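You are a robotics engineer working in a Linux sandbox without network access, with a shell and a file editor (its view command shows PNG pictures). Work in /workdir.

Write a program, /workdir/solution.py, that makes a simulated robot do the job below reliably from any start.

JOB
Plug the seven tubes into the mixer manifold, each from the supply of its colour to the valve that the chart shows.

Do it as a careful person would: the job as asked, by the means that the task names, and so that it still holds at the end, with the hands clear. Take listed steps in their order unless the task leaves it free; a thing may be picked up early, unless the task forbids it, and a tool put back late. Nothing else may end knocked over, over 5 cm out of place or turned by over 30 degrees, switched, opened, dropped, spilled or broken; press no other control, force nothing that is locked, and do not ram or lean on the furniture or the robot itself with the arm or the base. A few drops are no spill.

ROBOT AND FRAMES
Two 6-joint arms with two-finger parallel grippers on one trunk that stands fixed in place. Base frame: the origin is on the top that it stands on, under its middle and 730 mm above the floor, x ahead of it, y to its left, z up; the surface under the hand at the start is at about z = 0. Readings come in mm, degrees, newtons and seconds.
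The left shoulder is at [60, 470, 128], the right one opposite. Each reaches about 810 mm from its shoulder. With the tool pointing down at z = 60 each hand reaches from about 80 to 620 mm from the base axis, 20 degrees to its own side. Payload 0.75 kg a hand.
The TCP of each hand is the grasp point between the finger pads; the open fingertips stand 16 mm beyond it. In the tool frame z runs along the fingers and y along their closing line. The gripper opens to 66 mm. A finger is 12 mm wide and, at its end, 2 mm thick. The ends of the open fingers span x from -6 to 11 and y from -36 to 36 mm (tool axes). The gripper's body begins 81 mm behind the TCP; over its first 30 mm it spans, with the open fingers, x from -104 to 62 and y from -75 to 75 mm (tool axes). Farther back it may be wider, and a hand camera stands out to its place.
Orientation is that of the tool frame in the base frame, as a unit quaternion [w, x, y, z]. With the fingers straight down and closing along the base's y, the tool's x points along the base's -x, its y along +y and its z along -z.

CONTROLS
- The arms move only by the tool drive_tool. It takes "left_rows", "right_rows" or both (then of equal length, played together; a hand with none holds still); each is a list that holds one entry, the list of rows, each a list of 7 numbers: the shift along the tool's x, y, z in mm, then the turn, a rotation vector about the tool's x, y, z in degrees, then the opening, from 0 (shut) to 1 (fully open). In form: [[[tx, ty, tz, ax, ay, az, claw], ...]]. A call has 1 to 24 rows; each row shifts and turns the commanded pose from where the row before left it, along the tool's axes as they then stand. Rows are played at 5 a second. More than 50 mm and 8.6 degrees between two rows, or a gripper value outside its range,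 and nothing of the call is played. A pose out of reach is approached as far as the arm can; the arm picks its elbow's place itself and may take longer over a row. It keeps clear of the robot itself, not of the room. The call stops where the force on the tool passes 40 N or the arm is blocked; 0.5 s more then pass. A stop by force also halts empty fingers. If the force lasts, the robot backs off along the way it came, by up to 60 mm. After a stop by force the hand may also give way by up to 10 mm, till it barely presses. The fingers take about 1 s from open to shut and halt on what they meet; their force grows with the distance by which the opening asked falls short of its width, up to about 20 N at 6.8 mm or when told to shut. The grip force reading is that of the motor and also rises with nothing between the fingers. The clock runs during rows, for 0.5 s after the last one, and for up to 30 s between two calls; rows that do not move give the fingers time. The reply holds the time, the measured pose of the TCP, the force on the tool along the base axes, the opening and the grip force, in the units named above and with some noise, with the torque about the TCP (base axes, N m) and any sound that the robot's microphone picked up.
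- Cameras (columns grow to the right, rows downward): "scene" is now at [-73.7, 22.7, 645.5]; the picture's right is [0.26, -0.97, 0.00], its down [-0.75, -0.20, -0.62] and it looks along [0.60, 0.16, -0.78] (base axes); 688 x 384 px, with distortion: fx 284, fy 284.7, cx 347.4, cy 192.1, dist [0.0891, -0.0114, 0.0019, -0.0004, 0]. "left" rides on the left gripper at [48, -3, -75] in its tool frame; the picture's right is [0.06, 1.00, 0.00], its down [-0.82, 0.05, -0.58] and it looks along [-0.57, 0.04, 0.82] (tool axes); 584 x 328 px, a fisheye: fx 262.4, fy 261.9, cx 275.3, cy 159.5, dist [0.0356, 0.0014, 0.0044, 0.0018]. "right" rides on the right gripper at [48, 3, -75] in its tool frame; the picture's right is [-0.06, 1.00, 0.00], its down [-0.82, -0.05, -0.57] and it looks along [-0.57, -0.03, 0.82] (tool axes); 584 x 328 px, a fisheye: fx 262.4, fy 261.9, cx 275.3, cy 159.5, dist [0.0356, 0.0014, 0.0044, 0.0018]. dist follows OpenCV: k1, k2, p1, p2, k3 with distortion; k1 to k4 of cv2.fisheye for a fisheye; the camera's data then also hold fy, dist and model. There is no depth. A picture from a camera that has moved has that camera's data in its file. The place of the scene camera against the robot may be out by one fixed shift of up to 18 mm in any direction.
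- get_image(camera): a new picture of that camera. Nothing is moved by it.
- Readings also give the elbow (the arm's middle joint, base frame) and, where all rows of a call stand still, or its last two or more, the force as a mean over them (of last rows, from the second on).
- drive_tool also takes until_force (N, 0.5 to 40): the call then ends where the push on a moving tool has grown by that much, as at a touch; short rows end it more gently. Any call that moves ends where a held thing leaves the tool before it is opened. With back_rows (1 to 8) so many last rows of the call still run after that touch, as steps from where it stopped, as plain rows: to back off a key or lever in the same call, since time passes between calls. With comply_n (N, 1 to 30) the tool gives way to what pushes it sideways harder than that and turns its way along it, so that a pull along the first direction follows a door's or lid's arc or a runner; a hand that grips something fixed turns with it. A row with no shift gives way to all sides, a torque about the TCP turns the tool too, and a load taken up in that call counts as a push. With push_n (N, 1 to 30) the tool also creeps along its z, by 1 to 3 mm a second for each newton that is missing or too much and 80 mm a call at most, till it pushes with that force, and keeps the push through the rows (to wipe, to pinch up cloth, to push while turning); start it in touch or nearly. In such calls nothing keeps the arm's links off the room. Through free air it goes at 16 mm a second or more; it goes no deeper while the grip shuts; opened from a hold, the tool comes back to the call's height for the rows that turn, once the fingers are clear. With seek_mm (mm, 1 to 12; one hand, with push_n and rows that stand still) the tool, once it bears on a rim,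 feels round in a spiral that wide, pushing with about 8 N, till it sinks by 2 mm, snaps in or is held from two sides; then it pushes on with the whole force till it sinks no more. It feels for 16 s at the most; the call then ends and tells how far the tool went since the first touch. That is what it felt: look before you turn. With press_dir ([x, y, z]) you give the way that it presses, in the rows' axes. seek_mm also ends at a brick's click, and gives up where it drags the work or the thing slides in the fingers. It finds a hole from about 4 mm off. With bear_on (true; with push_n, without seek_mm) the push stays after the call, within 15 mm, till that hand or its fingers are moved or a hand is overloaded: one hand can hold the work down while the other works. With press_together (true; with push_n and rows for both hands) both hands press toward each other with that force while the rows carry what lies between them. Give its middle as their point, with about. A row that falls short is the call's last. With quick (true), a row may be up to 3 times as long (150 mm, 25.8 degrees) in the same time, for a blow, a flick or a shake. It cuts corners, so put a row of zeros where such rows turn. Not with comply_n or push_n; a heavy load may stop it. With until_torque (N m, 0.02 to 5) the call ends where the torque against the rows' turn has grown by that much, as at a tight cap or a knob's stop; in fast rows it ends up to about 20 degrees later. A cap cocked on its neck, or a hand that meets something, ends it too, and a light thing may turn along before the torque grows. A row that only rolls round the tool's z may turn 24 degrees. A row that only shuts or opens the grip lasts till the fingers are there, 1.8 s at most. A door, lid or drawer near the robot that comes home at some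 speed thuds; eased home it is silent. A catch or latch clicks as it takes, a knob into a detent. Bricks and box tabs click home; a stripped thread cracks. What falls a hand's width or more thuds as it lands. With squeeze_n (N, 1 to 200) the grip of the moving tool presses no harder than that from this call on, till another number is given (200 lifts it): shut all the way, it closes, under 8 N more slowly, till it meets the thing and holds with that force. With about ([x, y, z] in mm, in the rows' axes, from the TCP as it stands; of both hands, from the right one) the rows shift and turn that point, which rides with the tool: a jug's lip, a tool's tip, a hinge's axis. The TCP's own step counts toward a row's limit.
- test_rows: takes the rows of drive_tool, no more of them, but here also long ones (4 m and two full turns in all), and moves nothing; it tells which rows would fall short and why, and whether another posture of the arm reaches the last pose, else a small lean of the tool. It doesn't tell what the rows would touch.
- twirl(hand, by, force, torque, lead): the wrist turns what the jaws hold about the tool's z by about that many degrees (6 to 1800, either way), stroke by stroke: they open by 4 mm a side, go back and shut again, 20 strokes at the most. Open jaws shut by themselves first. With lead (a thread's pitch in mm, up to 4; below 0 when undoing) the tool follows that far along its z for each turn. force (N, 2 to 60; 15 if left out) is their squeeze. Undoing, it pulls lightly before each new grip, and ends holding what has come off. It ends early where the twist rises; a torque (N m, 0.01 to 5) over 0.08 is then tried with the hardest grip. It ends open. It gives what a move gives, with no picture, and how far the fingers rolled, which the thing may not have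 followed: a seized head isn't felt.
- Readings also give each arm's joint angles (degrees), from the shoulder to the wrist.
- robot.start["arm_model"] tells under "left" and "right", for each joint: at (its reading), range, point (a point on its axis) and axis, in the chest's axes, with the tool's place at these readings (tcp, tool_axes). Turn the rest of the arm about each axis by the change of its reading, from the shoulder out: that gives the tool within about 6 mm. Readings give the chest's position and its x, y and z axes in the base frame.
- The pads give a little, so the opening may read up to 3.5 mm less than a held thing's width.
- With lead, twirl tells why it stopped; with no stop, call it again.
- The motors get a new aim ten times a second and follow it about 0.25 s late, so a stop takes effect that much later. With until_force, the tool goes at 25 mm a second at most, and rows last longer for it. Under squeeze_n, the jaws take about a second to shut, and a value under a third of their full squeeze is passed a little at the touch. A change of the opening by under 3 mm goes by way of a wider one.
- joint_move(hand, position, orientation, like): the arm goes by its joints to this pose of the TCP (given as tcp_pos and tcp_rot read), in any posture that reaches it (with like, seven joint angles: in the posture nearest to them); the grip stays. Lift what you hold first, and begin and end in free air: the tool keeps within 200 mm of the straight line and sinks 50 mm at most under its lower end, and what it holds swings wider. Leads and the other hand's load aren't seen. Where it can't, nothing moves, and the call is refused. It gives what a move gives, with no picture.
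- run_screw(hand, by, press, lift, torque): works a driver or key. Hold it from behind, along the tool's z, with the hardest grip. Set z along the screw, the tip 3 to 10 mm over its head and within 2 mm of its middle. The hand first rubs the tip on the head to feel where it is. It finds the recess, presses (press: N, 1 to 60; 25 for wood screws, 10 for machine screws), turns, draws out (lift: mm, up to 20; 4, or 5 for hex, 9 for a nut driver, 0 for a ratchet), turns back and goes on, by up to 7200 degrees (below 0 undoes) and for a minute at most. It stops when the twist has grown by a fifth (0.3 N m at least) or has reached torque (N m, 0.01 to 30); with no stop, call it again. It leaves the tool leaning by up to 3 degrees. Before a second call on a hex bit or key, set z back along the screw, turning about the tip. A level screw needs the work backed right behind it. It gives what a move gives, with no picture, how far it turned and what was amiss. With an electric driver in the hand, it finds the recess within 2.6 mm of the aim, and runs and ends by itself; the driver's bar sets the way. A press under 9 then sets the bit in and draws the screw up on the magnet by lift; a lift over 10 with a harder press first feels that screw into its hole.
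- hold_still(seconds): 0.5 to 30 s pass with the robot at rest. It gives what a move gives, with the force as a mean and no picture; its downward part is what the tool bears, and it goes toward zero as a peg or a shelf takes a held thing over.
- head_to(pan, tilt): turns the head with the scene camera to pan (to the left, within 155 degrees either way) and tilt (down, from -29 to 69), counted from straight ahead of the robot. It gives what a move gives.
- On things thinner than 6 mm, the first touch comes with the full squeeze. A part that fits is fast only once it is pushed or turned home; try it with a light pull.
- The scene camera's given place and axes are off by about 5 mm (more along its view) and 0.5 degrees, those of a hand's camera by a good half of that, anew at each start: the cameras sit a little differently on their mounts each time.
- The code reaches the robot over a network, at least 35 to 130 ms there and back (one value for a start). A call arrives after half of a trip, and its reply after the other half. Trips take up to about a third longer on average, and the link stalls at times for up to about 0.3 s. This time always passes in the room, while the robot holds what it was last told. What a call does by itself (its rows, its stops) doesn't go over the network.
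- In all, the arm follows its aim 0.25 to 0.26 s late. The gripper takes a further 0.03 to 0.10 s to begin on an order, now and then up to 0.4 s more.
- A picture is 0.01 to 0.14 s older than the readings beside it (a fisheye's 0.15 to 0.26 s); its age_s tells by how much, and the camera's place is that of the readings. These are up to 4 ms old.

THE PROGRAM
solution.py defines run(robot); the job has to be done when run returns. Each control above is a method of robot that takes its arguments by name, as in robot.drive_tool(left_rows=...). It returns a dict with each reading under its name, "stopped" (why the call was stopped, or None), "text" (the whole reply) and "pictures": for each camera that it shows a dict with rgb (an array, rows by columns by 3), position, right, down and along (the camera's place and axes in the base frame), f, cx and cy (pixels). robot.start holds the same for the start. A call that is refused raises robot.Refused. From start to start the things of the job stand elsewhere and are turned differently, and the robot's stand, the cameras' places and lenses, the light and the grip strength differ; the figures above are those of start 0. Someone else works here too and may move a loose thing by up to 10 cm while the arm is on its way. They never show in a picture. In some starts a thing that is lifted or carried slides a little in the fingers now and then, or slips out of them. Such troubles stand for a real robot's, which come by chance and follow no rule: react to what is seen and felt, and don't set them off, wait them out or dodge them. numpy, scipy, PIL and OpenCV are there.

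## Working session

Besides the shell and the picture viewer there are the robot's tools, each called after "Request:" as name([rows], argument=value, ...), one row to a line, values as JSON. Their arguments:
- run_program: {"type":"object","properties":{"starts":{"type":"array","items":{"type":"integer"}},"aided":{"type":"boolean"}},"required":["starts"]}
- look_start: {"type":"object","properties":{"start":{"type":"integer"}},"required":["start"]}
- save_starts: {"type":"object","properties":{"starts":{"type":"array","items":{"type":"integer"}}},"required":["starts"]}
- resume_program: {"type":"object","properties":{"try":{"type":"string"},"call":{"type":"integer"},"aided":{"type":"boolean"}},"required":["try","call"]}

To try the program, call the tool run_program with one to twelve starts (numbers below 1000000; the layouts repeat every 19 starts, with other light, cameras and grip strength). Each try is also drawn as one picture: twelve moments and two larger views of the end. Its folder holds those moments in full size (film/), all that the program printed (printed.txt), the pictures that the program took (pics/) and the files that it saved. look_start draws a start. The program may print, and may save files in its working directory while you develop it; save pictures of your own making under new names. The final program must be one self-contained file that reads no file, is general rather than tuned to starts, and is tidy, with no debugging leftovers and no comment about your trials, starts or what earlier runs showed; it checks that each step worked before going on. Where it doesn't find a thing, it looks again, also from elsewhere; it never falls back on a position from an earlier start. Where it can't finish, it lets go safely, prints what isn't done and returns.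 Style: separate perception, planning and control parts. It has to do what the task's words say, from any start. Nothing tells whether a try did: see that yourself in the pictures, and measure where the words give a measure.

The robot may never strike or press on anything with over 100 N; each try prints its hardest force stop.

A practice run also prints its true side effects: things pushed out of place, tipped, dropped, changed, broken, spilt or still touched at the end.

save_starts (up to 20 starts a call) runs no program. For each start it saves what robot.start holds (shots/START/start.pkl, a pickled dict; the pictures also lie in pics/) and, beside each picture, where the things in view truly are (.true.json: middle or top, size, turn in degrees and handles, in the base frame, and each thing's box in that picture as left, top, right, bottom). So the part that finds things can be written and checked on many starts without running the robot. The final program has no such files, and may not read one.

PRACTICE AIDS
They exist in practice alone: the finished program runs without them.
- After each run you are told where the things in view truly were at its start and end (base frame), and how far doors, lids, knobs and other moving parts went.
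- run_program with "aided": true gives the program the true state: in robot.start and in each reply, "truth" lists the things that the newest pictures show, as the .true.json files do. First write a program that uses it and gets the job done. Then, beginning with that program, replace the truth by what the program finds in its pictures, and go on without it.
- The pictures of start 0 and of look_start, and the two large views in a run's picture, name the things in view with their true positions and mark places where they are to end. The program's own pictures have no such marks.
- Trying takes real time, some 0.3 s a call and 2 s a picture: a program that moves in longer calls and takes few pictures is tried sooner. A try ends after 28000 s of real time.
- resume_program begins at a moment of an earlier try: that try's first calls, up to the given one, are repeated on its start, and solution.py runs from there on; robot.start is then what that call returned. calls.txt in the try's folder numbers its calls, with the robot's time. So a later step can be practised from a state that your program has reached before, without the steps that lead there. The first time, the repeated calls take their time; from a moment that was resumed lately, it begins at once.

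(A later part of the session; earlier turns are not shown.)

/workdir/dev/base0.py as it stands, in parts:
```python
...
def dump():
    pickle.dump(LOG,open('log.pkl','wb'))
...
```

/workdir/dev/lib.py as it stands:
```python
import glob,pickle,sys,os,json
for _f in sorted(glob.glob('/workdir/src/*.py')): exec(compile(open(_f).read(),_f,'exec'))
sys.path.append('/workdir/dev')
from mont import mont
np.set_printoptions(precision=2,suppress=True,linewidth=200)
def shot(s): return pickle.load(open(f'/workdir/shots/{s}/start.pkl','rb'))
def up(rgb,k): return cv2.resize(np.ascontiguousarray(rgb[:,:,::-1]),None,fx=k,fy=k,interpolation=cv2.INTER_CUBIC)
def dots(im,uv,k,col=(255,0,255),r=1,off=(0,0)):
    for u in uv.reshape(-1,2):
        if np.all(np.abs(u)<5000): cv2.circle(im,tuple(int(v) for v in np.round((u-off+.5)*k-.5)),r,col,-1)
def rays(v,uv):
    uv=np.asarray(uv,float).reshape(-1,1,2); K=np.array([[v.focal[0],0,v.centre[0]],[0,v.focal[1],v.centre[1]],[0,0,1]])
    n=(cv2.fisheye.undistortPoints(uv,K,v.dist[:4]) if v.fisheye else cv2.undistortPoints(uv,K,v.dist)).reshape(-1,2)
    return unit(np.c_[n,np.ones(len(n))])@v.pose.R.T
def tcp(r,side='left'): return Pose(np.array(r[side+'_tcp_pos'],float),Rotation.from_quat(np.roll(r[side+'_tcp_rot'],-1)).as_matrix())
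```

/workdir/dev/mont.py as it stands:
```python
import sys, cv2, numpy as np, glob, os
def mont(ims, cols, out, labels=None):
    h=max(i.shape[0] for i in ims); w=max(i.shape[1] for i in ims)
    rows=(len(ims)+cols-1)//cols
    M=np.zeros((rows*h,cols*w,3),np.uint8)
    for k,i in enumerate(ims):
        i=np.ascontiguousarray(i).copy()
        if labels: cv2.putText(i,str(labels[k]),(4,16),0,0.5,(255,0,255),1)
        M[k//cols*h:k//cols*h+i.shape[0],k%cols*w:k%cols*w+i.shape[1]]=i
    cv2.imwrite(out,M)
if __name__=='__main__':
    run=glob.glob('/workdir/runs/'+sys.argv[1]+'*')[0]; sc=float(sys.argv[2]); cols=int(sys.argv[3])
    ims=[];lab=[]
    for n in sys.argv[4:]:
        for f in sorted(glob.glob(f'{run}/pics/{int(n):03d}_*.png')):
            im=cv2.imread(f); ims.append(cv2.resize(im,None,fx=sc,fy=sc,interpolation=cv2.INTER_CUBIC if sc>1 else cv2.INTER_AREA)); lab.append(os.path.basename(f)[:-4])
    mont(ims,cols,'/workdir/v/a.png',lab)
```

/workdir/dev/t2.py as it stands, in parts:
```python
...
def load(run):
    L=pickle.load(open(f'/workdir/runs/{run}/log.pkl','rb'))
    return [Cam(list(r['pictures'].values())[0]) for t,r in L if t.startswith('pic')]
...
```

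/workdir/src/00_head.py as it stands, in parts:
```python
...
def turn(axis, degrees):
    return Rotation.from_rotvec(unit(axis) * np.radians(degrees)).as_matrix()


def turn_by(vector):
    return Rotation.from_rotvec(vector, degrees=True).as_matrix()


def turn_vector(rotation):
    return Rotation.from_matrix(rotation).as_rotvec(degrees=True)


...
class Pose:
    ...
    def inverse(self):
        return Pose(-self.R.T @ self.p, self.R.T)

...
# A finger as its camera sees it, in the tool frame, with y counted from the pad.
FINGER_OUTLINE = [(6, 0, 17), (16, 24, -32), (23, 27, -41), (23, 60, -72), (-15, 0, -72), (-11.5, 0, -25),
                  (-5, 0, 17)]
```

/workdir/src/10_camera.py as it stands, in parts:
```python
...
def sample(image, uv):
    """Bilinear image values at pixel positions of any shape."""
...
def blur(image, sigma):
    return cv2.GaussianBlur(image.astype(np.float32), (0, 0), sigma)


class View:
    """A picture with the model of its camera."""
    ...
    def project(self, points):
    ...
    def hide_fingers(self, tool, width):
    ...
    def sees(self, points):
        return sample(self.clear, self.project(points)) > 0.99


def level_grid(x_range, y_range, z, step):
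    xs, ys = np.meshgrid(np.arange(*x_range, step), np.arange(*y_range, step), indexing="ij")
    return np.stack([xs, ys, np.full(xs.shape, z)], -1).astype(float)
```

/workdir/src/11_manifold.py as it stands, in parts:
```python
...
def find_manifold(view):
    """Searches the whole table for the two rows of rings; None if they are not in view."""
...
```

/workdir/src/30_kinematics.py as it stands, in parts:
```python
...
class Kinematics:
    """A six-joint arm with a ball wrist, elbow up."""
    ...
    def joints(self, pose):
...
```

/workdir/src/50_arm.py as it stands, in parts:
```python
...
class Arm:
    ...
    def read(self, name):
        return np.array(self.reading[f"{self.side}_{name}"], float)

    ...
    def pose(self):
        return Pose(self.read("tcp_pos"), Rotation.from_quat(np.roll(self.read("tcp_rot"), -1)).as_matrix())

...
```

View /workdir/v/c7.png

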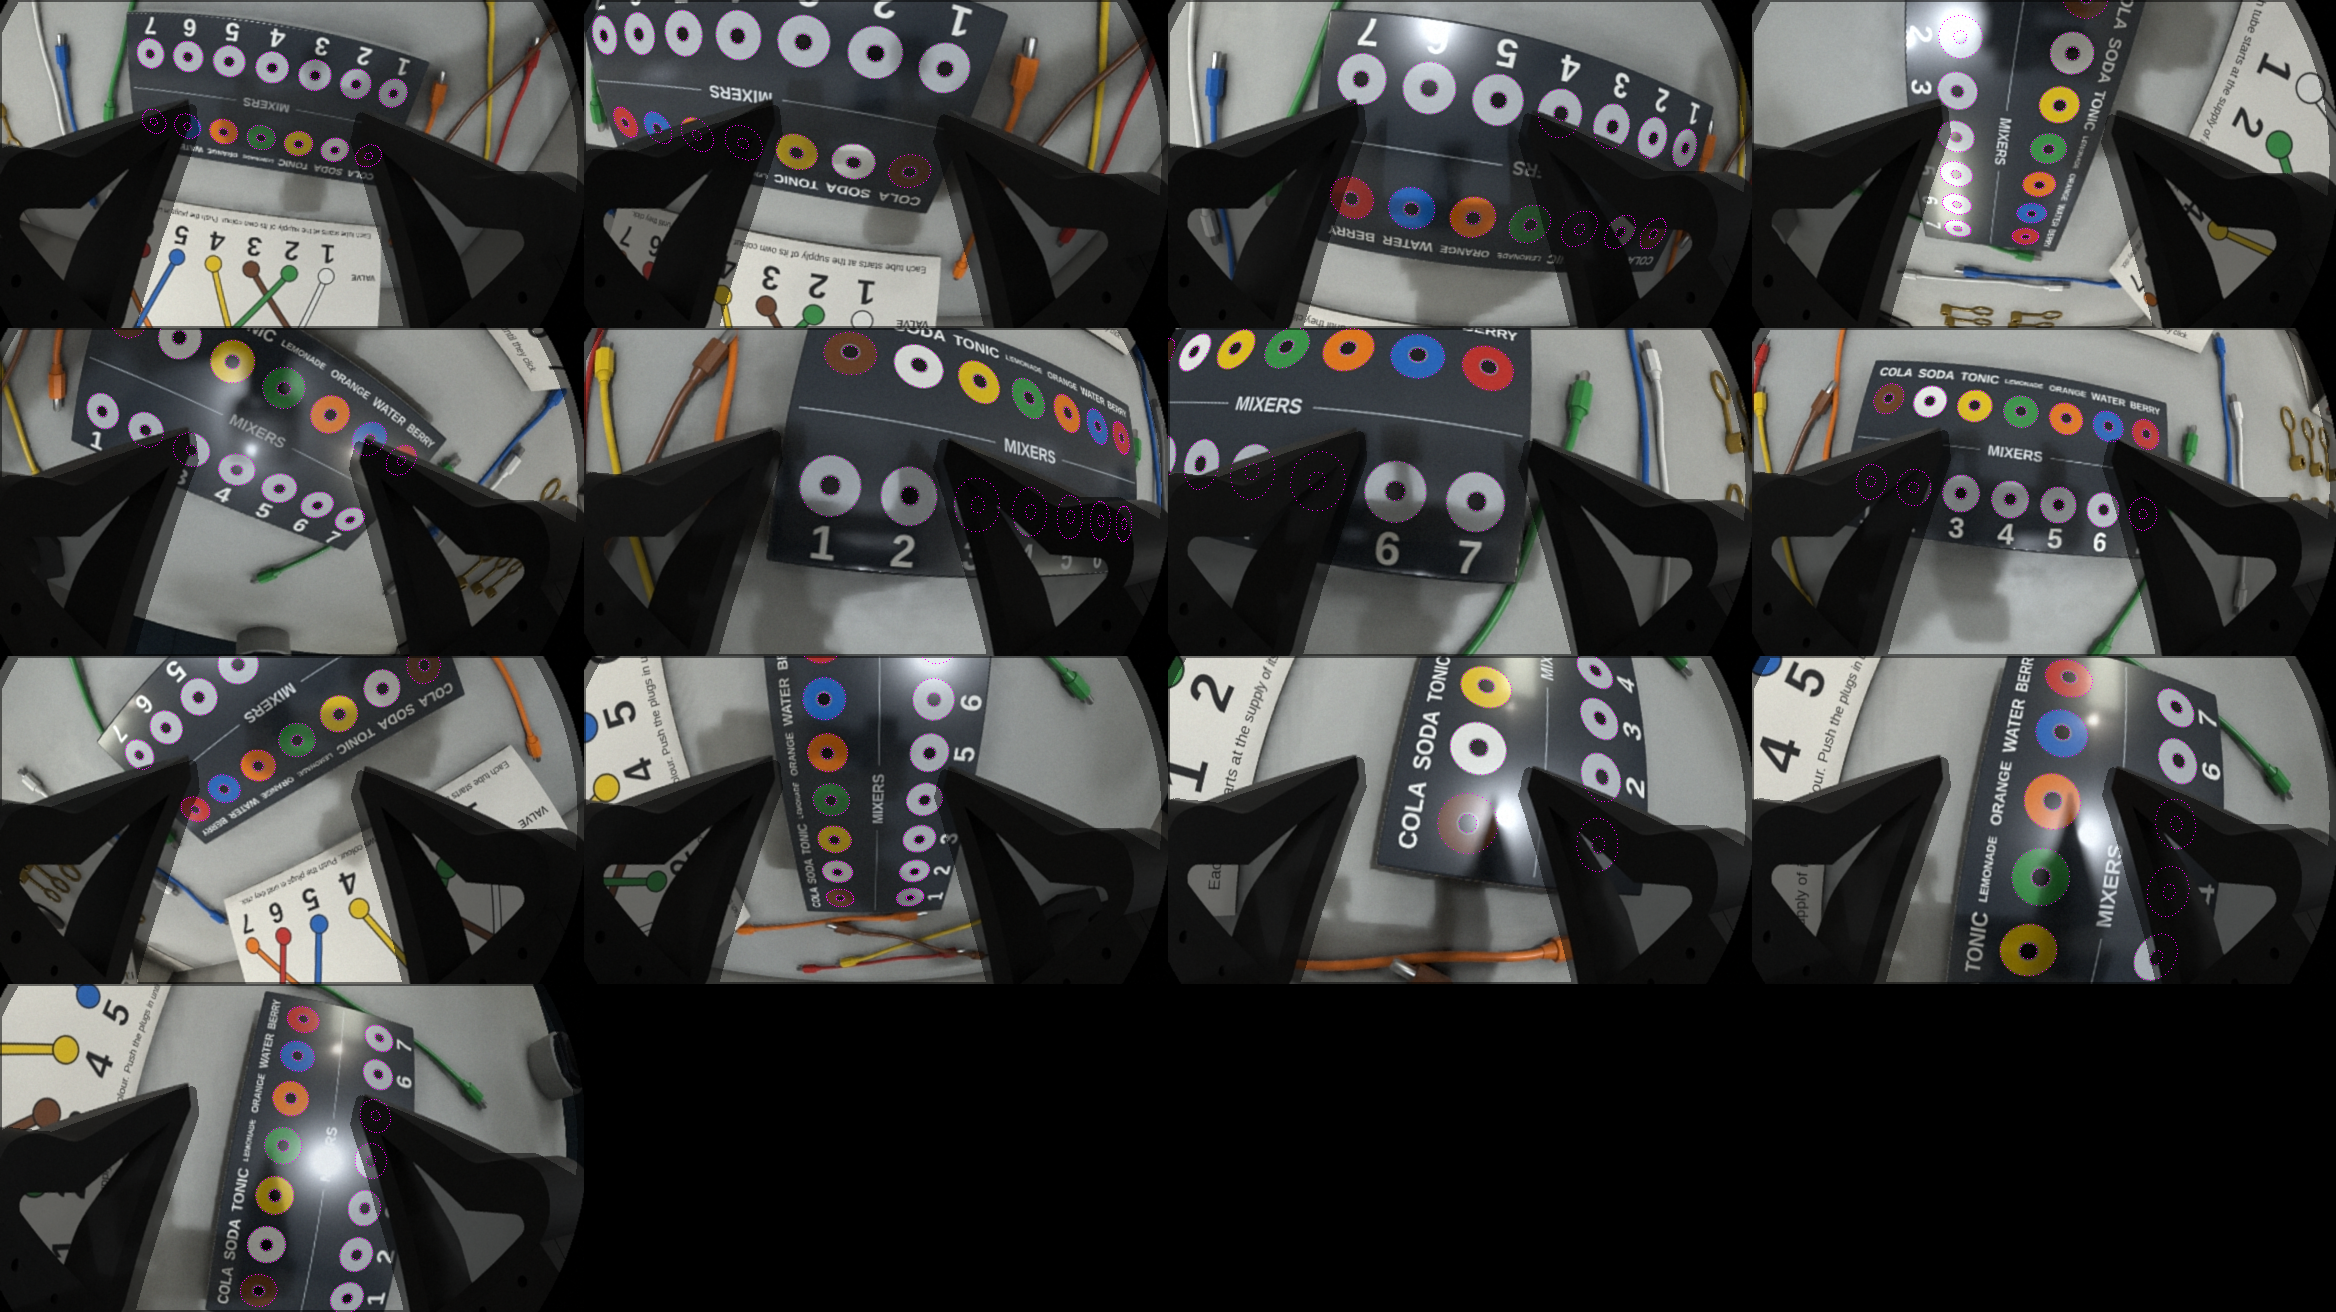

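```bash
cd /workdir; sed -i 's/(-15, 0, -72), (-11.5, 0, -25),/(-11, 0, -72), (-9, 0, -25),/' src/00_head.py; cat > dev/t6.py <<'E'
exec(open('/workdir/dev/lib.py').read())
out=pickle.load(open('dev/cal.pkl','rb'))
K=Kinematics(shot(0),'left')
def grav(q):
    # lever arms of the hand about each joint (per 100 mm)
    g=[]
    for j in range(6):
        d=np.zeros(6); d[j]=0.01
        g.append((K.pose(q+d)([-20,0,-110])[2]-K.pose(q)([-20,0,-110])[2])/np.radians(0.01)/100)
    return -np.array(g)
for mode in (0,1,2):
  print('mode',mode)
  for s,(M,rec) in out.items():
    G=[grav(K.joints(T)) for _,T,_,_ in rec]
    def res(x,show=False):
        Mt=Pose(M.p+[x[0],x[1],0],turn(Z,x[2])@M.R); r=[]
        for (tag,T,C,F),g in zip(rec,G):
            dq=x[3:9].copy()
            if mode==1: dq+=x[15:21]*g
            if mode==2: dq+=x[15:21]*np.tanh(g*20)
            Tt=K.pose(K.joints(T)+dq)*Pose(x[9:12],turn_by(x[12:15]))
            To=Mt*F.inverse()*T
            r.append(np.r_[Tt.p-To.p,turn_vector(Tt.R@To.R.T)*3])
        r=np.array(r)
        if show: return r
        return np.r_[r.ravel(),x[:2]/40,x[3:9]/6,x[9:12]/10,x[12:15]/1,x[15:]/2]
    x=least_squares(res,np.zeros(21)).x
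    r=res(x,True)
    print(s,'M',x[:3],'dq',x[3:9],'mount',x[9:15],'g',x[16:] if mode else '','rms',np.sqrt((r**2).mean(0))/[1,1,1,3,3,3])
E
python3 dev/t6.py
```

```text
mode 0
0 M [ 7.39 -3.05 -1.31] dq [ 0.46  0.05 -0.3   0.94 -0.81 -0.89] mount [ 2.14  0.97 -1.87 -0.24 -0.04  0.02] g  rms [0.38 0.25 0.39 0.07 0.12 0.09]
1 M [-12.41   3.83   0.33] dq [-0.98 -0.34  0.18  2.51  1.07  4.4 ] mount [-2.88  0.29  1.13 -0.2  -0.12 -0.12] g  rms [0.24 0.33 0.48 0.09 0.12 0.05]
2 M [-1.4   2.89 -1.01] dq [ 0.23  0.03  0.06 -1.3  -1.54 -2.9 ] mount [-0.78  1.21 -0.1  -0.03 -0.21  0.08] g  rms [0.32 0.48 0.36 0.15 0.12 0.1 ]
3 M [-1.79 -1.86 -0.71] dq [-0.46  0.   -0.25  0.92 -0.1   4.27] mount [ 1.77  0.95 -1.19 -0.3  -0.26 -0.12] g  rms [0.25 0.33 0.42 0.09 0.08 0.08]
5 M [-1.22  0.51 -0.16] dq [-0.1  -0.24 -0.13  1.97 -2.77  2.28] mount [ 1.41  3.08 -2.34 -0.36  0.18 -0.06] g  rms [0.26 0.28 0.54 0.09 0.13 0.07]
6 M [0.16 4.02 0.69] dq [ 0.61  0.1   0.12 -4.23 -0.77 -1.12] mount [ 0.11 -2.99 -0.37 -0.01 -0.31  0.03] g  rms [0.43 0.68 0.56 0.16 0.14 0.09]
7 M [-1.   -7.33  1.54] dq [-1.04 -0.2  -0.08  1.79 -2.37  3.53] mount [-2.55  0.45  2.68  0.15  0.27 -0.1 ] g  rms [0.3  0.51 0.56 0.11 0.14 0.08]
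8 M [ 5.74 -3.65 -0.02] dq [ 0.21  0.95 -0.63 -2.38 -2.03  2.59] mount [ 1.14  0.19 -5.85  0.09 -0.34 -0.07] g  rms [0.82 0.98 1.31 0.37 0.31 0.14]
mode 1
0 M [ 7.28 -2.97 -1.31] dq [ 0.46 -0.18 -0.01  0.94 -0.8  -0.89] mount [ 2.07  0.98 -1.75 -0.23 -0.05  0.02] g [ 0.04 -0.09  0.01  0.3   0.01] rms [0.37 0.26 0.35 0.06 0.12 0.09]
1 M [-12.4    3.82   0.34] dq [-0.98 -0.32  0.2   2.51  1.09  4.4 ] mount [-2.88  0.28  1.18 -0.2  -0.11 -0.12] g [-0.   -0.01  0.05  0.04  0.01] rms [0.25 0.33 0.48 0.1  0.12 0.05]
2 M [-1.45  2.92 -1.01] dq [ 0.23 -0.05  0.1  -1.29 -1.57 -2.91] mount [-0.73  1.2  -0.19 -0.03 -0.21  0.08] g [ 0.02 -0.   -0.1  -0.21 -0.03] rms [0.34 0.46 0.34 0.15 0.12 0.09]
3 M [-1.58 -2.03 -0.7 ] dq [-0.46  0.1   0.03  0.92 -0.06  4.28] mount [ 1.79  0.95 -1.14 -0.3  -0.27 -0.12] g [-0.01 -0.12 -0.05  0.19  0.02] rms [0.23 0.32 0.42 0.08 0.08 0.08]
5 M [-1.36  0.7  -0.16] dq [-0.1  -0.36 -0.14  1.97 -2.78  2.28] mount [ 1.38  3.07 -2.35 -0.35  0.18 -0.06] g [ 0.02  0.02  0.07  0.05 -0.  ] rms [0.25 0.27 0.54 0.09 0.12 0.07]
6 M [0.1  4.06 0.69] dq [ 0.61 -0.05  0.37 -4.23 -0.78 -1.12] mount [ 0.13 -2.98 -0.35 -0.01 -0.31  0.03] g [ 0.03 -0.08 -0.03  0.01 -0.02] rms [0.45 0.65 0.54 0.16 0.15 0.08]
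7 M [-0.95 -7.37  1.54] dq [-1.04 -0.12 -0.05  1.78 -2.35  3.54] mount [-2.54  0.45  2.78  0.15  0.27 -0.1 ] g [-0.02 -0.02  0.15  0.03  0.01] rms [0.32 0.5  0.55 0.11 0.14 0.08]
8 M [ 4.79 -2.71 -0.01] dq [ 0.21  0.08 -0.51 -2.37 -2.08  2.58] mount [ 0.93  0.2  -5.82  0.1  -0.33 -0.07] g [ 0.17  0.06  0.33  0.32 -0.04] rms [0.9  0.99 1.19 0.35 0.29 0.15]
mode 2
0 M [ 7.38 -3.04 -1.31] dq [ 0.46  0.04 -0.27  0.94 -0.81 -0.89] mount [ 2.15  0.97 -1.91 -0.24 -0.04  0.02] g [ 0.   -0.03 -0.01  0.    0.25] rms [0.38 0.25 0.39 0.07 0.12 0.09]
1 M [-12.43   3.85   0.34] dq [-0.98 -0.31  0.17  2.51  1.07  4.4 ] mount [-2.87  0.29  1.12 -0.2  -0.11 -0.12] g [-0.03  0.02  0.    0.    0.14] rms [0.24 0.33 0.48 0.09 0.12 0.05]
2 M [-1.35  2.84 -1.02] dq [ 0.23  0.04  0.05 -1.29 -1.57 -2.92] mount [-0.7   1.2  -0.17 -0.04 -0.2   0.08] g [ 0.    0.01 -0.02 -0.04 -0.36] rms [0.32 0.46 0.36 0.15 0.12 0.09]
3 M [-1.81 -1.85 -0.71] dq [-0.46  0.   -0.21  0.92 -0.11  4.27] mount [ 1.8   0.95 -1.24 -0.3  -0.26 -0.12] g [ 0.   -0.02 -0.   -0.01  0.23] rms [0.25 0.33 0.43 0.09 0.08 0.08]
5 M [-1.24  0.54 -0.16] dq [-0.1  -0.22 -0.12  1.97 -2.75  2.28] mount [ 1.36  3.07 -2.27 -0.35  0.18 -0.06] g [-0.02 -0.01  0.03  0.01 -0.06] rms [0.27 0.26 0.54 0.09 0.12 0.07]
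6 M [0.13 4.03 0.68] dq [ 0.61  0.08  0.12 -4.24 -0.8  -1.13] mount [ 0.22 -3.01 -0.45 -0.01 -0.29  0.03] g [ 0.01  0.01 -0.   -0.06 -0.1 ] rms [0.42 0.65 0.56 0.16 0.14 0.08]
7 M [-1.05 -7.28  1.55] dq [-1.04 -0.2  -0.07  1.79 -2.36  3.54] mount [-2.59  0.45  2.74  0.16  0.26 -0.1 ] g [-0.02 -0.01  0.02  0.01  0.23] rms [0.32 0.51 0.55 0.11 0.14 0.08]
8 M [ 5.71 -3.59 -0.01] dq [ 0.21  0.83 -0.58 -2.38 -1.98  2.6 ] mount [ 1.01  0.17 -5.65  0.09 -0.36 -0.07] g [ 0.09 -0.06  0.06  0.03 -0.28] rms [0.81 1.01 1.31 0.35 0.3  0.16]
```

```bash
cd /workdir; cat > dev/t6.py <<'E'
exec(open('/workdir/dev/lib.py').read())
out=pickle.load(open('dev/cal.pkl','rb'))
for s,(M,rec) in out.items():
    K=Kinematics(shot(s),'left')
    def res(x,show=False):
        Mt=Pose(M.p+[x[0],x[1],x[15]],turn_by([x[16],x[17],x[2]])@M.R); r=[]
        for (tag,T,C,F) in rec:
            Tt=K.pose(K.joints(T)+x[3:9])*Pose(x[9:12],turn_by(x[12:15]))
            Cm=F.inverse()*C; Cm.p=Cm.p*(1+x[18]/100)
            To=Mt*Cm*C.inverse()*T
            r.append(np.r_[Tt.p-To.p,turn_vector(Tt.R@To.R.T)*3])
        r=np.array(r)
        if show: return r
        return np.r_[r.ravel(),x[:2]/40,x[3:9]/6,x[9:12]/10,x[12:15]/1,x[15:]/10]
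    x=least_squares(res,np.zeros(19)).x
    r=res(x,True)
    print(s,'M',x[:3],x[15:],'dq',x[3:9],'mount',x[9:15],'rms',np.sqrt((r**2).mean(0))/[1,1,1,3,3,3])
    if s==6: print(r)
    if s==0: print(np.array([(T.inverse()*C).p for _,T,C,_ in rec]).T)
E
python3 dev/t6.py; python3 dev/mont.py 010_start8 1.2 3 5 18 20 22 34 39
```

```text
0 M [ 8.32 -3.76 -1.39] [ 0.44 -0.12 -0.27  0.  ] dq [ 0.48 -0.08 -0.38  0.89 -0.87 -0.95] mount [ 1.95  0.88 -0.9  -0.24  0.    0.03] rms [0.34 0.28 0.31 0.06 0.09 0.09]
[[ 47.35  47.31  46.93  47.56  47.59  47.    47.02  46.89  47.42  47.79  47.04  47.03  47.13]
 [ -2.82  -3.16  -3.16  -2.75  -2.51  -2.64  -3.04  -3.04  -2.99  -3.02  -3.11  -3.04  -3.27]
 [-74.15 -74.59 -74.48 -74.34 -74.36 -74.53 -74.77 -74.44 -74.66 -74.11 -74.42 -74.4  -74.66]]
1 M [-11.59   3.6    0.15] [ 0.07  0.15 -0.27 -0.  ] dq [-0.91 -0.31  0.04  2.33  1.12  4.31] mount [-2.92  0.02  1.56 -0.18 -0.13 -0.12] rms [0.16 0.15 0.18 0.07 0.07 0.03]
2 M [-1.75  2.63 -0.83] [-1.4  -0.23  0.24 -0.05] dq [ 0.15  0.08  0.16 -1.09 -1.66 -2.83] mount [-0.92  1.48  0.56 -0.06 -0.17  0.08] rms [0.11 0.25 0.19 0.09 0.07 0.08]
3 M [-2.32 -1.56 -0.66] [-0.91  0.06  0.2  -0.1 ] dq [-0.47  0.13 -0.2   0.96 -0.09  4.3 ] mount [ 1.75  1.03 -1.37 -0.3  -0.28 -0.12] rms [0.25 0.3  0.42 0.07 0.07 0.08]
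5 M [-0.28 -0.08 -0.35] [-0.39  0.12 -0.25  0.2 ] dq [-0.04 -0.13 -0.31  1.81 -2.74  2.18] mount [ 1.5   2.83 -1.96 -0.34  0.17 -0.06] rms [0.23 0.23 0.26 0.06 0.08 0.06]
6 M [-0.13  3.6   0.89] [-1.03 -0.35  0.25  0.1 ] dq [ 0.51  0.08  0.21 -3.96 -0.89 -1.04] mount [ 0.09 -2.68  0.15 -0.04 -0.25  0.03] rms [0.3  0.39 0.35 0.08 0.06 0.07]
[[ 0.14  0.05 -0.35 -0.03 -0.27  0.07]
 [-0.12  0.04 -0.13  0.12 -0.02  0.03]
 [ 0.04  0.06  0.43  0.05 -0.05 -0.02]
 [-0.36  0.05  0.04  0.17  0.19 -0.13]
 [ 0.33  0.09  0.05  0.13 -0.06 -0.49]
 [-0.14 -0.13  0.68 -0.16  0.06  0.12]
 [ 0.13 -1.1  -0.17 -0.26  0.11 -0.23]
 [-0.27  0.46 -0.61  0.09 -0.18  0.12]
 [-0.24 -0.04 -0.13 -0.15  0.23 -0.09]
 [-0.2   0.71 -0.06 -0.16 -0.25 -0.19]
 [-0.04 -0.04  0.46 -0.49  0.13  0.08]
 [ 0.84 -0.14 -0.36  0.08  0.44  0.28]
 [-0.11 -0.    0.14  0.47  0.09 -0.18]]
7 M [ 0.03 -7.59  1.31] [ 1.32  0.12 -0.42  0.03] dq [-0.96 -0.34 -0.23  1.58 -2.3   3.41] mount [-2.57  0.13  3.02  0.17  0.26 -0.09] rms [0.2  0.31 0.22 0.05 0.08 0.07]
8 M [ 5.82 -5.39  0.45] [ 2.3  -1.2   0.08  0.07] dq [ 0.03  0.22 -0.46 -1.84 -2.25  2.79] mount [ 0.8   0.9  -4.22  0.01 -0.13 -0.08] rms [0.15 0.27 0.18 0.07 0.06 0.06]
```

View /workdir/v/a.png

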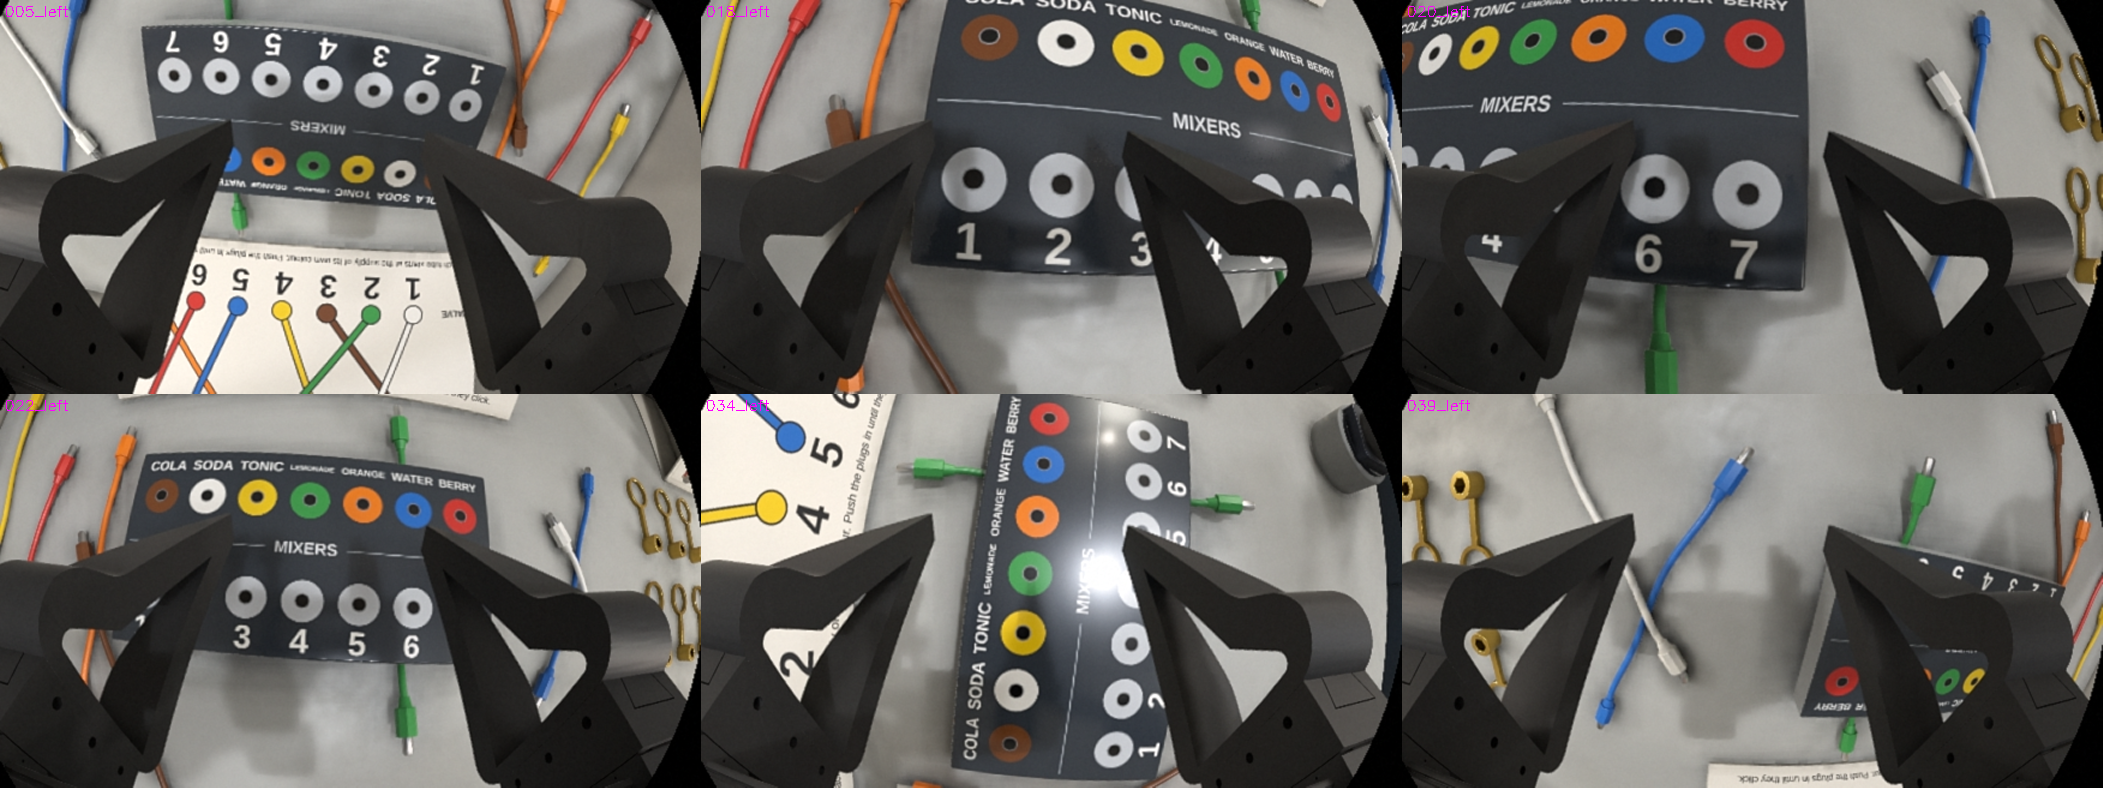

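```bash
cd /workdir; cat runs/010_start0/pics/005_left.json | head -c 600; echo; cat > dev/t7.py <<'E'
exec(open('/workdir/dev/lib.py').read())
out=pickle.load(open('dev/cal.pkl','rb')); sol={}
def fit(K,M,rec,useC):
    N=[T.inverse()*C for _,T,C,_ in rec]; N=Pose(np.mean([n.p for n in N],0),Rotation.from_matrix([n.R for n in N]).mean().as_matrix())
    Q=[K.joints(C*N.inverse() if useC else T) for _,T,C,_ in rec]
    def res(x,show=False):
        Mt=Pose(M.p+[x[0],x[1],x[15]],turn_by([x[16],x[17],x[2]])@M.R); r=[]
        for (tag,T,C,F),q in zip(rec,Q):
            Tt=K.pose(q+x[3:9])*Pose(x[9:12],turn_by(x[12:15]))
            To=Mt*F.inverse()*C*N.inverse()
            r.append(np.r_[Tt.p-To.p,turn_vector(Tt.R@To.R.T)*3])
        r=np.array(r)
        if show: return r
        return np.r_[r.ravel()/0.3,x[:2]/20,x[3:9]/[1,.4,.4,3,3,3],x[9:12]/2.5,x[12:15]/.25,x[15]/1,x[16:]/.5]
    x=least_squares(res,np.zeros(18)).x
    return x,np.sqrt((res(x,True)**2).mean(0))/[1,1,1,3,3,3],N
ims=[]
for s,(M,rec) in out.items():
    K=Kinematics(shot(s),'left')
    x,r,N=fit(K,M,rec,0); x1,r1,N=fit(K,M,rec,1); x2,r2,_=fit(K,M,[rec[i] for i in(0,4,5,6,9,10,11)],1)
    print(s,r,r1,'\n   ',x1[3:],'\n   ',x2[3:]-x1[3:])
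    sol[s]=(K,x1,N)
    L=pickle.load(open(f'runs/010_start{s}/log.pkl','rb'))
    a=np.percentile([p['pictures']['left']['rgb'] for _,_,p in L[1:]],80,axis=0).astype(np.uint8)
    v=View(L[1][2]['pictures']['left']); v.pose=Pose(x1[9:12],turn_by(x1[12:15]))*N
    for sg,x0 in((-1,160),(1,330)):
        im=up(a[90:150,x0:x0+60],5); dots(im,v.project(np.array([[xx,sg*33,17] for xx in(-2.5,7.5)])),5,r=2,off=(x0,90)); ims.append(im)
mont(ims,6,'v/a.png'); pickle.dump(sol,open('dev/sol.pkl','wb'))
ims=[]
for s in range(19):
    v=View(shot(s)['pictures']['scene']); g=level_grid((-100,900),(-800,800),0,4)[::-1,::-1]
    im=sample(v.rgb,v.project(g))[:,:,::-1].copy()
    for y in (640,-470): im[::4,int((796-y)/4)]=(0,0,255)
    im[int((896-780)/4),::4]=(0,0,255); ims.append(im)
mont(ims,5,'v/b.png',range(19))
E
python3 dev/t7.py
```

```text
{"position": [287.4, 170.5, 255.0], "right": [-0.0617, 0.998, 0.0121], "down": [0.8177, 0.0436, 0.574], "along": [0.5724, 0.0453, -0.8187], "f": 262.4, "cx": 275.3, "cy": 159.5, "fy": 261.9, "dist": [0.0356, 0.0014, 0.0044, 0.0018], "model": "fisheye", "age_s": 0.227}
0 [0.29 0.28 0.27 0.07 0.12 0.09] [0.34 0.28 0.31 0.06 0.09 0.09] 
    [ 0.11 -0.05 -0.37  0.89 -0.87 -0.96  1.95  0.88 -0.89 -0.24  0.    0.01  0.15 -0.1  -0.24] 
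    [-0.   -0.05  0.13  0.03  0.02  0.09  0.02 -0.08 -0.7   0.04  0.01 -0.    0.31  0.01  0.1 ]
1 [0.11 0.19 0.2  0.06 0.09 0.07] [0.16 0.15 0.18 0.06 0.08 0.03] 
    [-0.19 -0.29  0.03  2.32  1.11  4.41 -2.9   0.01  1.54 -0.18 -0.13 -0.03 -0.08  0.17 -0.26] 
    [-0.   -0.04 -0.01 -0.    0.01 -0.02  0.05 -0.08  0.09 -0.01 -0.03  0.    0.12 -0.02 -0.  ]
2 [0.15 0.17 0.12 0.09 0.1  0.06] [0.11 0.26 0.19 0.09 0.07 0.08] 
    [ 0.03 -0.    0.16 -1.08 -1.65 -2.9  -0.86  1.49  0.39 -0.06 -0.16  0.02 -0.72 -0.28  0.19] 
    [ 0.   -0.18  0.08 -0.01  0.04  0.04  0.04 -0.08 -0.17  0.01 -0.   -0.    1.04 -0.08 -0.09]
3 [0.18 0.26 0.33 0.07 0.08 0.07] [0.26 0.3  0.43 0.08 0.07 0.08] 
    [-0.11  0.07 -0.2   0.96 -0.08  4.39  1.83  1.01 -1.53 -0.3  -0.27 -0.03 -0.45  0.04  0.15] 
    [ 0.   -0.03  0.   -0.06  0.03  0.07  0.13 -0.13 -0.27  0.03  0.01 -0.    0.51  0.   -0.05]
5 [0.27 0.21 0.21 0.05 0.09 0.07] [0.24 0.26 0.27 0.06 0.08 0.06] 
    [-0.01 -0.15 -0.28  1.81 -2.74  2.22  1.35  2.83 -1.7  -0.34  0.17 -0.02 -0.34  0.13 -0.25] 
    [-0.   -0.01 -0.02  0.02  0.    0.01  0.15 -0.03  0.08  0.02  0.01 -0.    0.1  -0.03 -0.02]
6 [0.25 0.36 0.18 0.08 0.08 0.09] [0.31 0.41 0.33 0.08 0.06 0.07] 
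    [ 0.12  0.02  0.22 -3.95 -0.88 -1.06  0.03 -2.67  0.24 -0.04 -0.25  0.01 -0.52 -0.39  0.21] 
    [ 0.   -0.17  0.15 -0.01  0.06  0.01  0.06 -0.15 -0.48  0.02 -0.01 -0.    1.03 -0.01 -0.  ]
7 [0.18 0.19 0.17 0.05 0.09 0.06] [0.2  0.32 0.23 0.04 0.08 0.07] 
    [-0.21 -0.26 -0.21  1.58 -2.32  3.48 -2.61  0.12  3.13  0.17  0.25 -0.02  0.59  0.17 -0.36] 
    [ 0.   -0.05 -0.02 -0.    0.01  0.01  0.   -0.15  0.36  0.01 -0.01 -0.    0.12 -0.05 -0.06]
8 [0.15 0.16 0.2  0.08 0.07 0.08] [0.17 0.27 0.18 0.07 0.07 0.07] 
    [ 0.01  0.32 -0.43 -1.85 -2.28  2.85  0.7   0.89 -3.92  0.01 -0.14 -0.02  1.31 -1.13  0.15] 
    [-0.   -0.04  0.02 -0.   -0.04  0.02  0.05 -0.06  0.18 -0.01 -0.   -0.   -0.   -0.06 -0.03]
```

View /workdir/v/a.png

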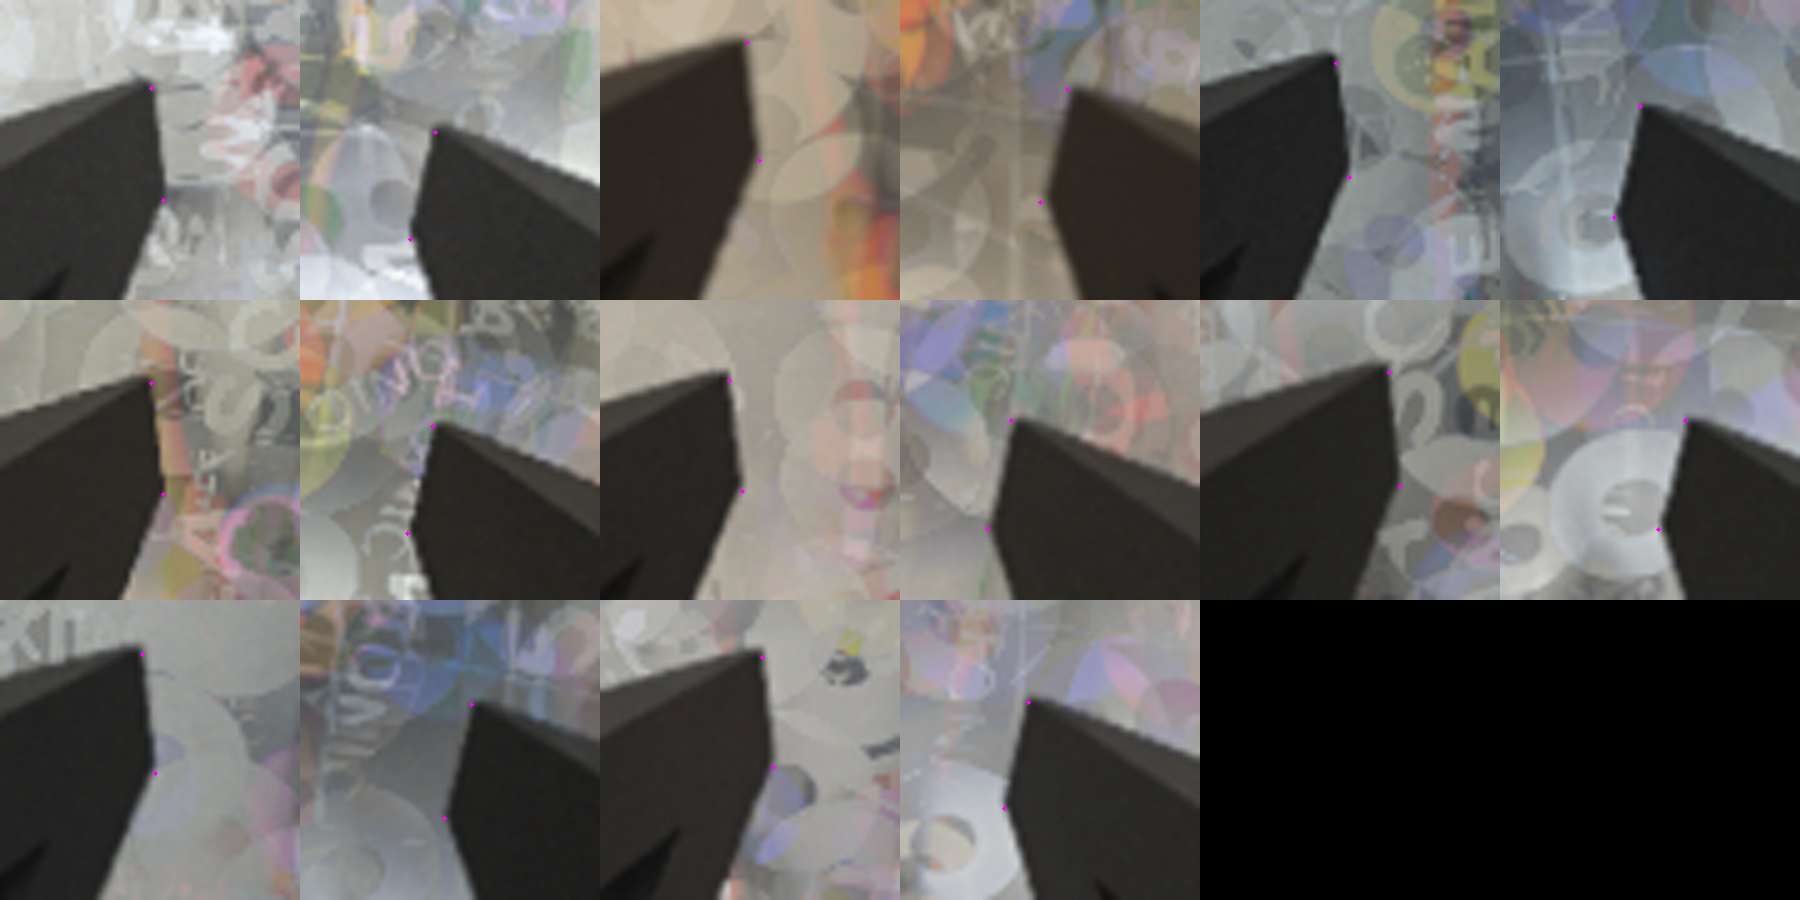

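View /workdir/v/b.png

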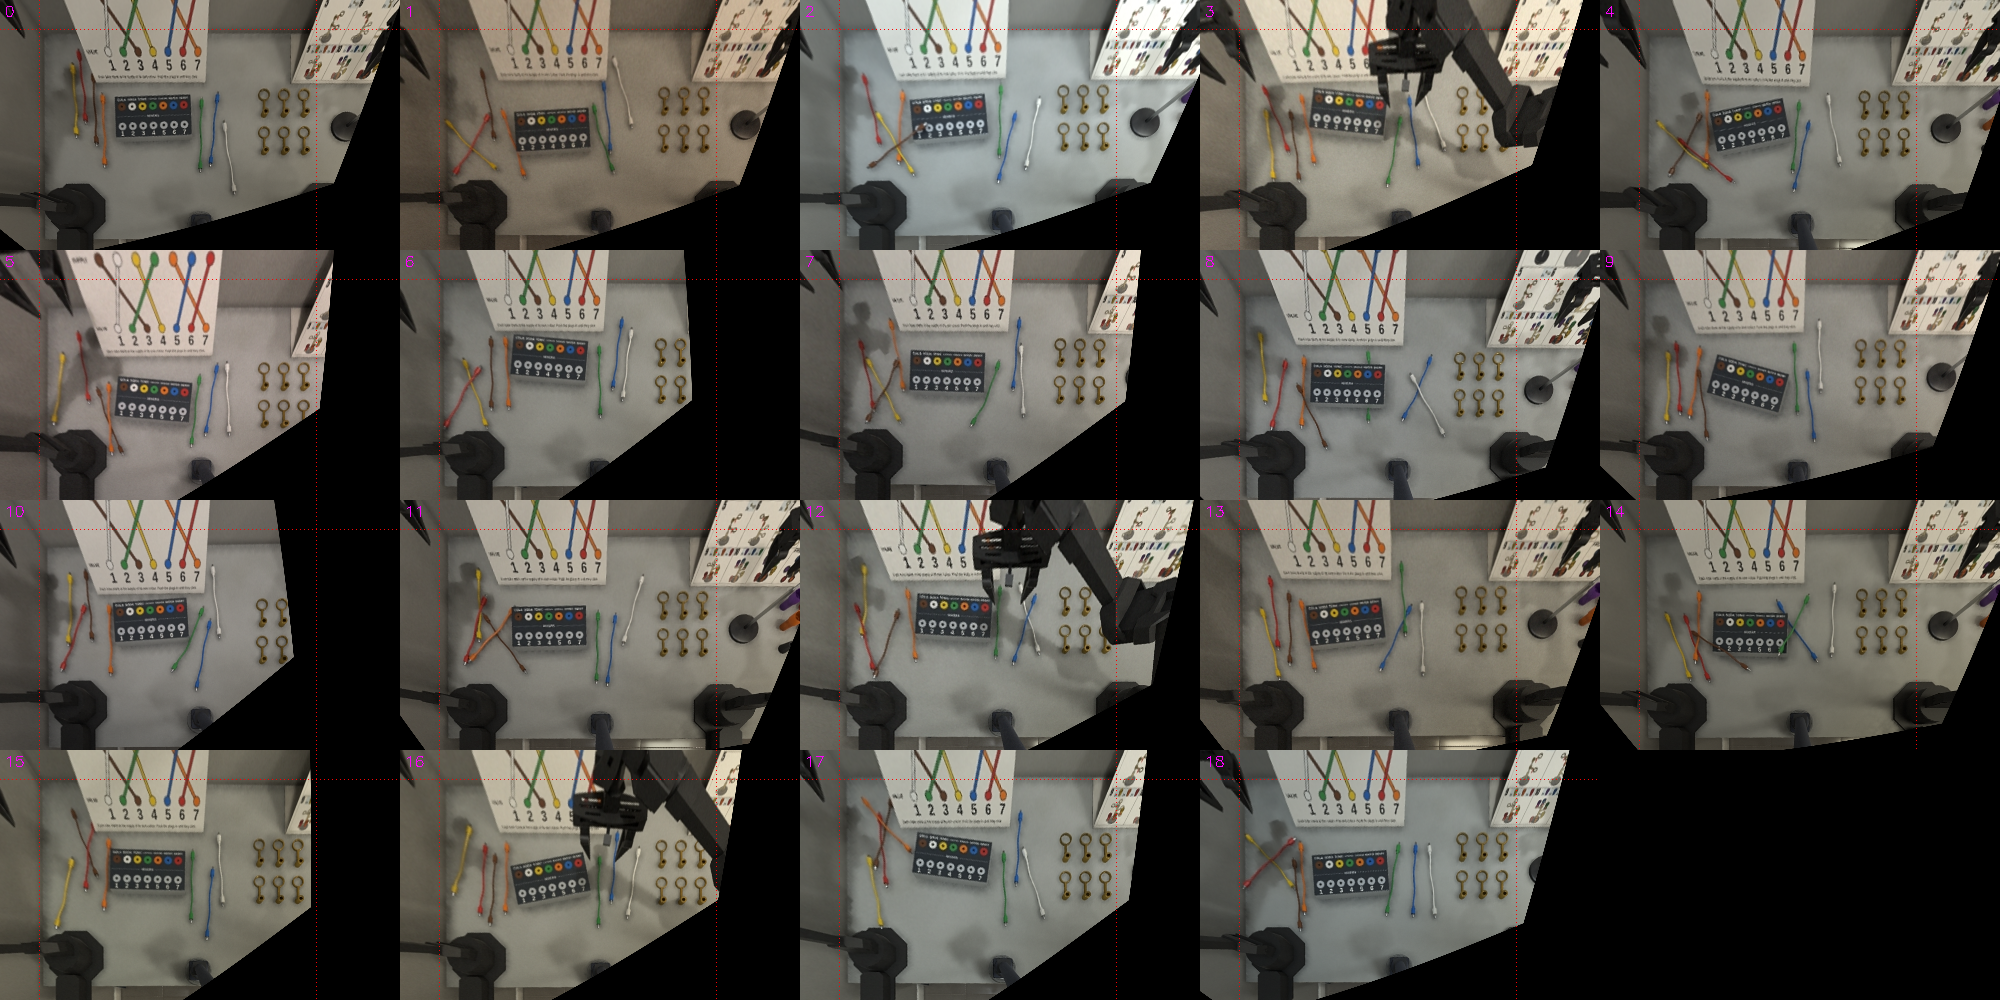

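```bash
cd /workdir; cat >> dev/lib.py <<'E'
def calviews(s):
    """calibrated views of run 010"""
    K,x,N=pickle.load(open('/workdir/dev/sol.pkl','rb'))[s]; M=pickle.load(open('/workdir/dev/cal.pkl','rb'))[s][0]
    Mt=Pose(M.p+[x[0],x[1],x[15]],turn_by([x[16],x[17],x[2]])@M.R)
    L=pickle.load(open(f'/workdir/runs/010_start{s}/log.pkl','rb')); V=[]
    for tag,r,p in L[1:]:
        v=View(p['pictures']['left']); T=K.pose(K.joints(tcp(r))+x[3:9]); v.pose=T*Pose(x[9:12],turn_by(x[12:15]))*N; v.hide_fingers(T,66); v.truth=p.get('truth'); V.append(v)
    sc=View(L[0][2]['pictures']['scene']); F=find_manifold(sc); sc.pose.p+=Mt.p-F.p; sc.truth=L[0][2].get('truth')
    return Mt,sc,V
E
sed -i 's/^FINGER_OUTLINE = .*/FINGER_OUTLINE = [(7.5, 0, 17), (17, 24, -33), (24, 27, -42), (24, 60, -72), (-9, 0, -72), (-7, 0, -25),/; s/^                  (-5, 0, 17)\]/                  (-2.5, 0, 17)]/' src/00_head.py
cat > dev/t8.py <<'E'
exec(open('/workdir/dev/lib.py').read())
from scipy.optimize import minimize
ims=[]
for s,x0 in((0,565),(5,470),(2,585)):
    M,sc,V=calviews(s)
    def plane(x,st):
        g=level_grid((-20,300),(-210,210),0,st)[::-1,::-1]
        return Pose(np.array([x[0],180,0]),turn(Z,x[1])@turn(Y,-x[2]))(g)
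    def cost(x,sg):
        P=plane(x,2); I=[blur(sample(v.rgb.mean(-1).astype(np.float32),v.project(P)),sg) for v in [sc]+V]; I=[np.log(i+5)-blur(np.log(i+5),sg*3) for i in I]; W=[cv2.erode(v.sees(P).astype(np.uint8),np.ones((9,9)))>0 for v in [sc]+V]; c=0
        for w in W: w[-14:]=0; w[:,:25]=0; w[:,-25:]=0
        for i in range(len(I)):
            for j in range(i):
                w=W[i]&W[j]
                if w.sum()>500: c-=np.corrcoef(I[i][w],I[j][w])[0,1]*w.sum()
        return c
    x=np.array([x0,0,65.])
    for sg in(4,1.2): x=minimize(cost,x,args=(sg,),method='Nelder-Mead',options=dict(maxfev=60,initial_simplex=x+np.r_[np.zeros((1,3)),np.diag([6,1,4])])).x
    print(s,x); P=plane(x,1)
    for v in(sc,V[0],V[9]):
        im=up(sample(v.rgb,v.project(P)),1.5); im[::30,::30]=(0,0,255); ims.append(im)
mont(ims,3,'v/a.png')
E
python3 dev/t8.py
```

```text
0 [546.98  -1.18  58.75]
5 [447.71  -0.74  55.81]
2 [604.01   5.4  119.92]
```

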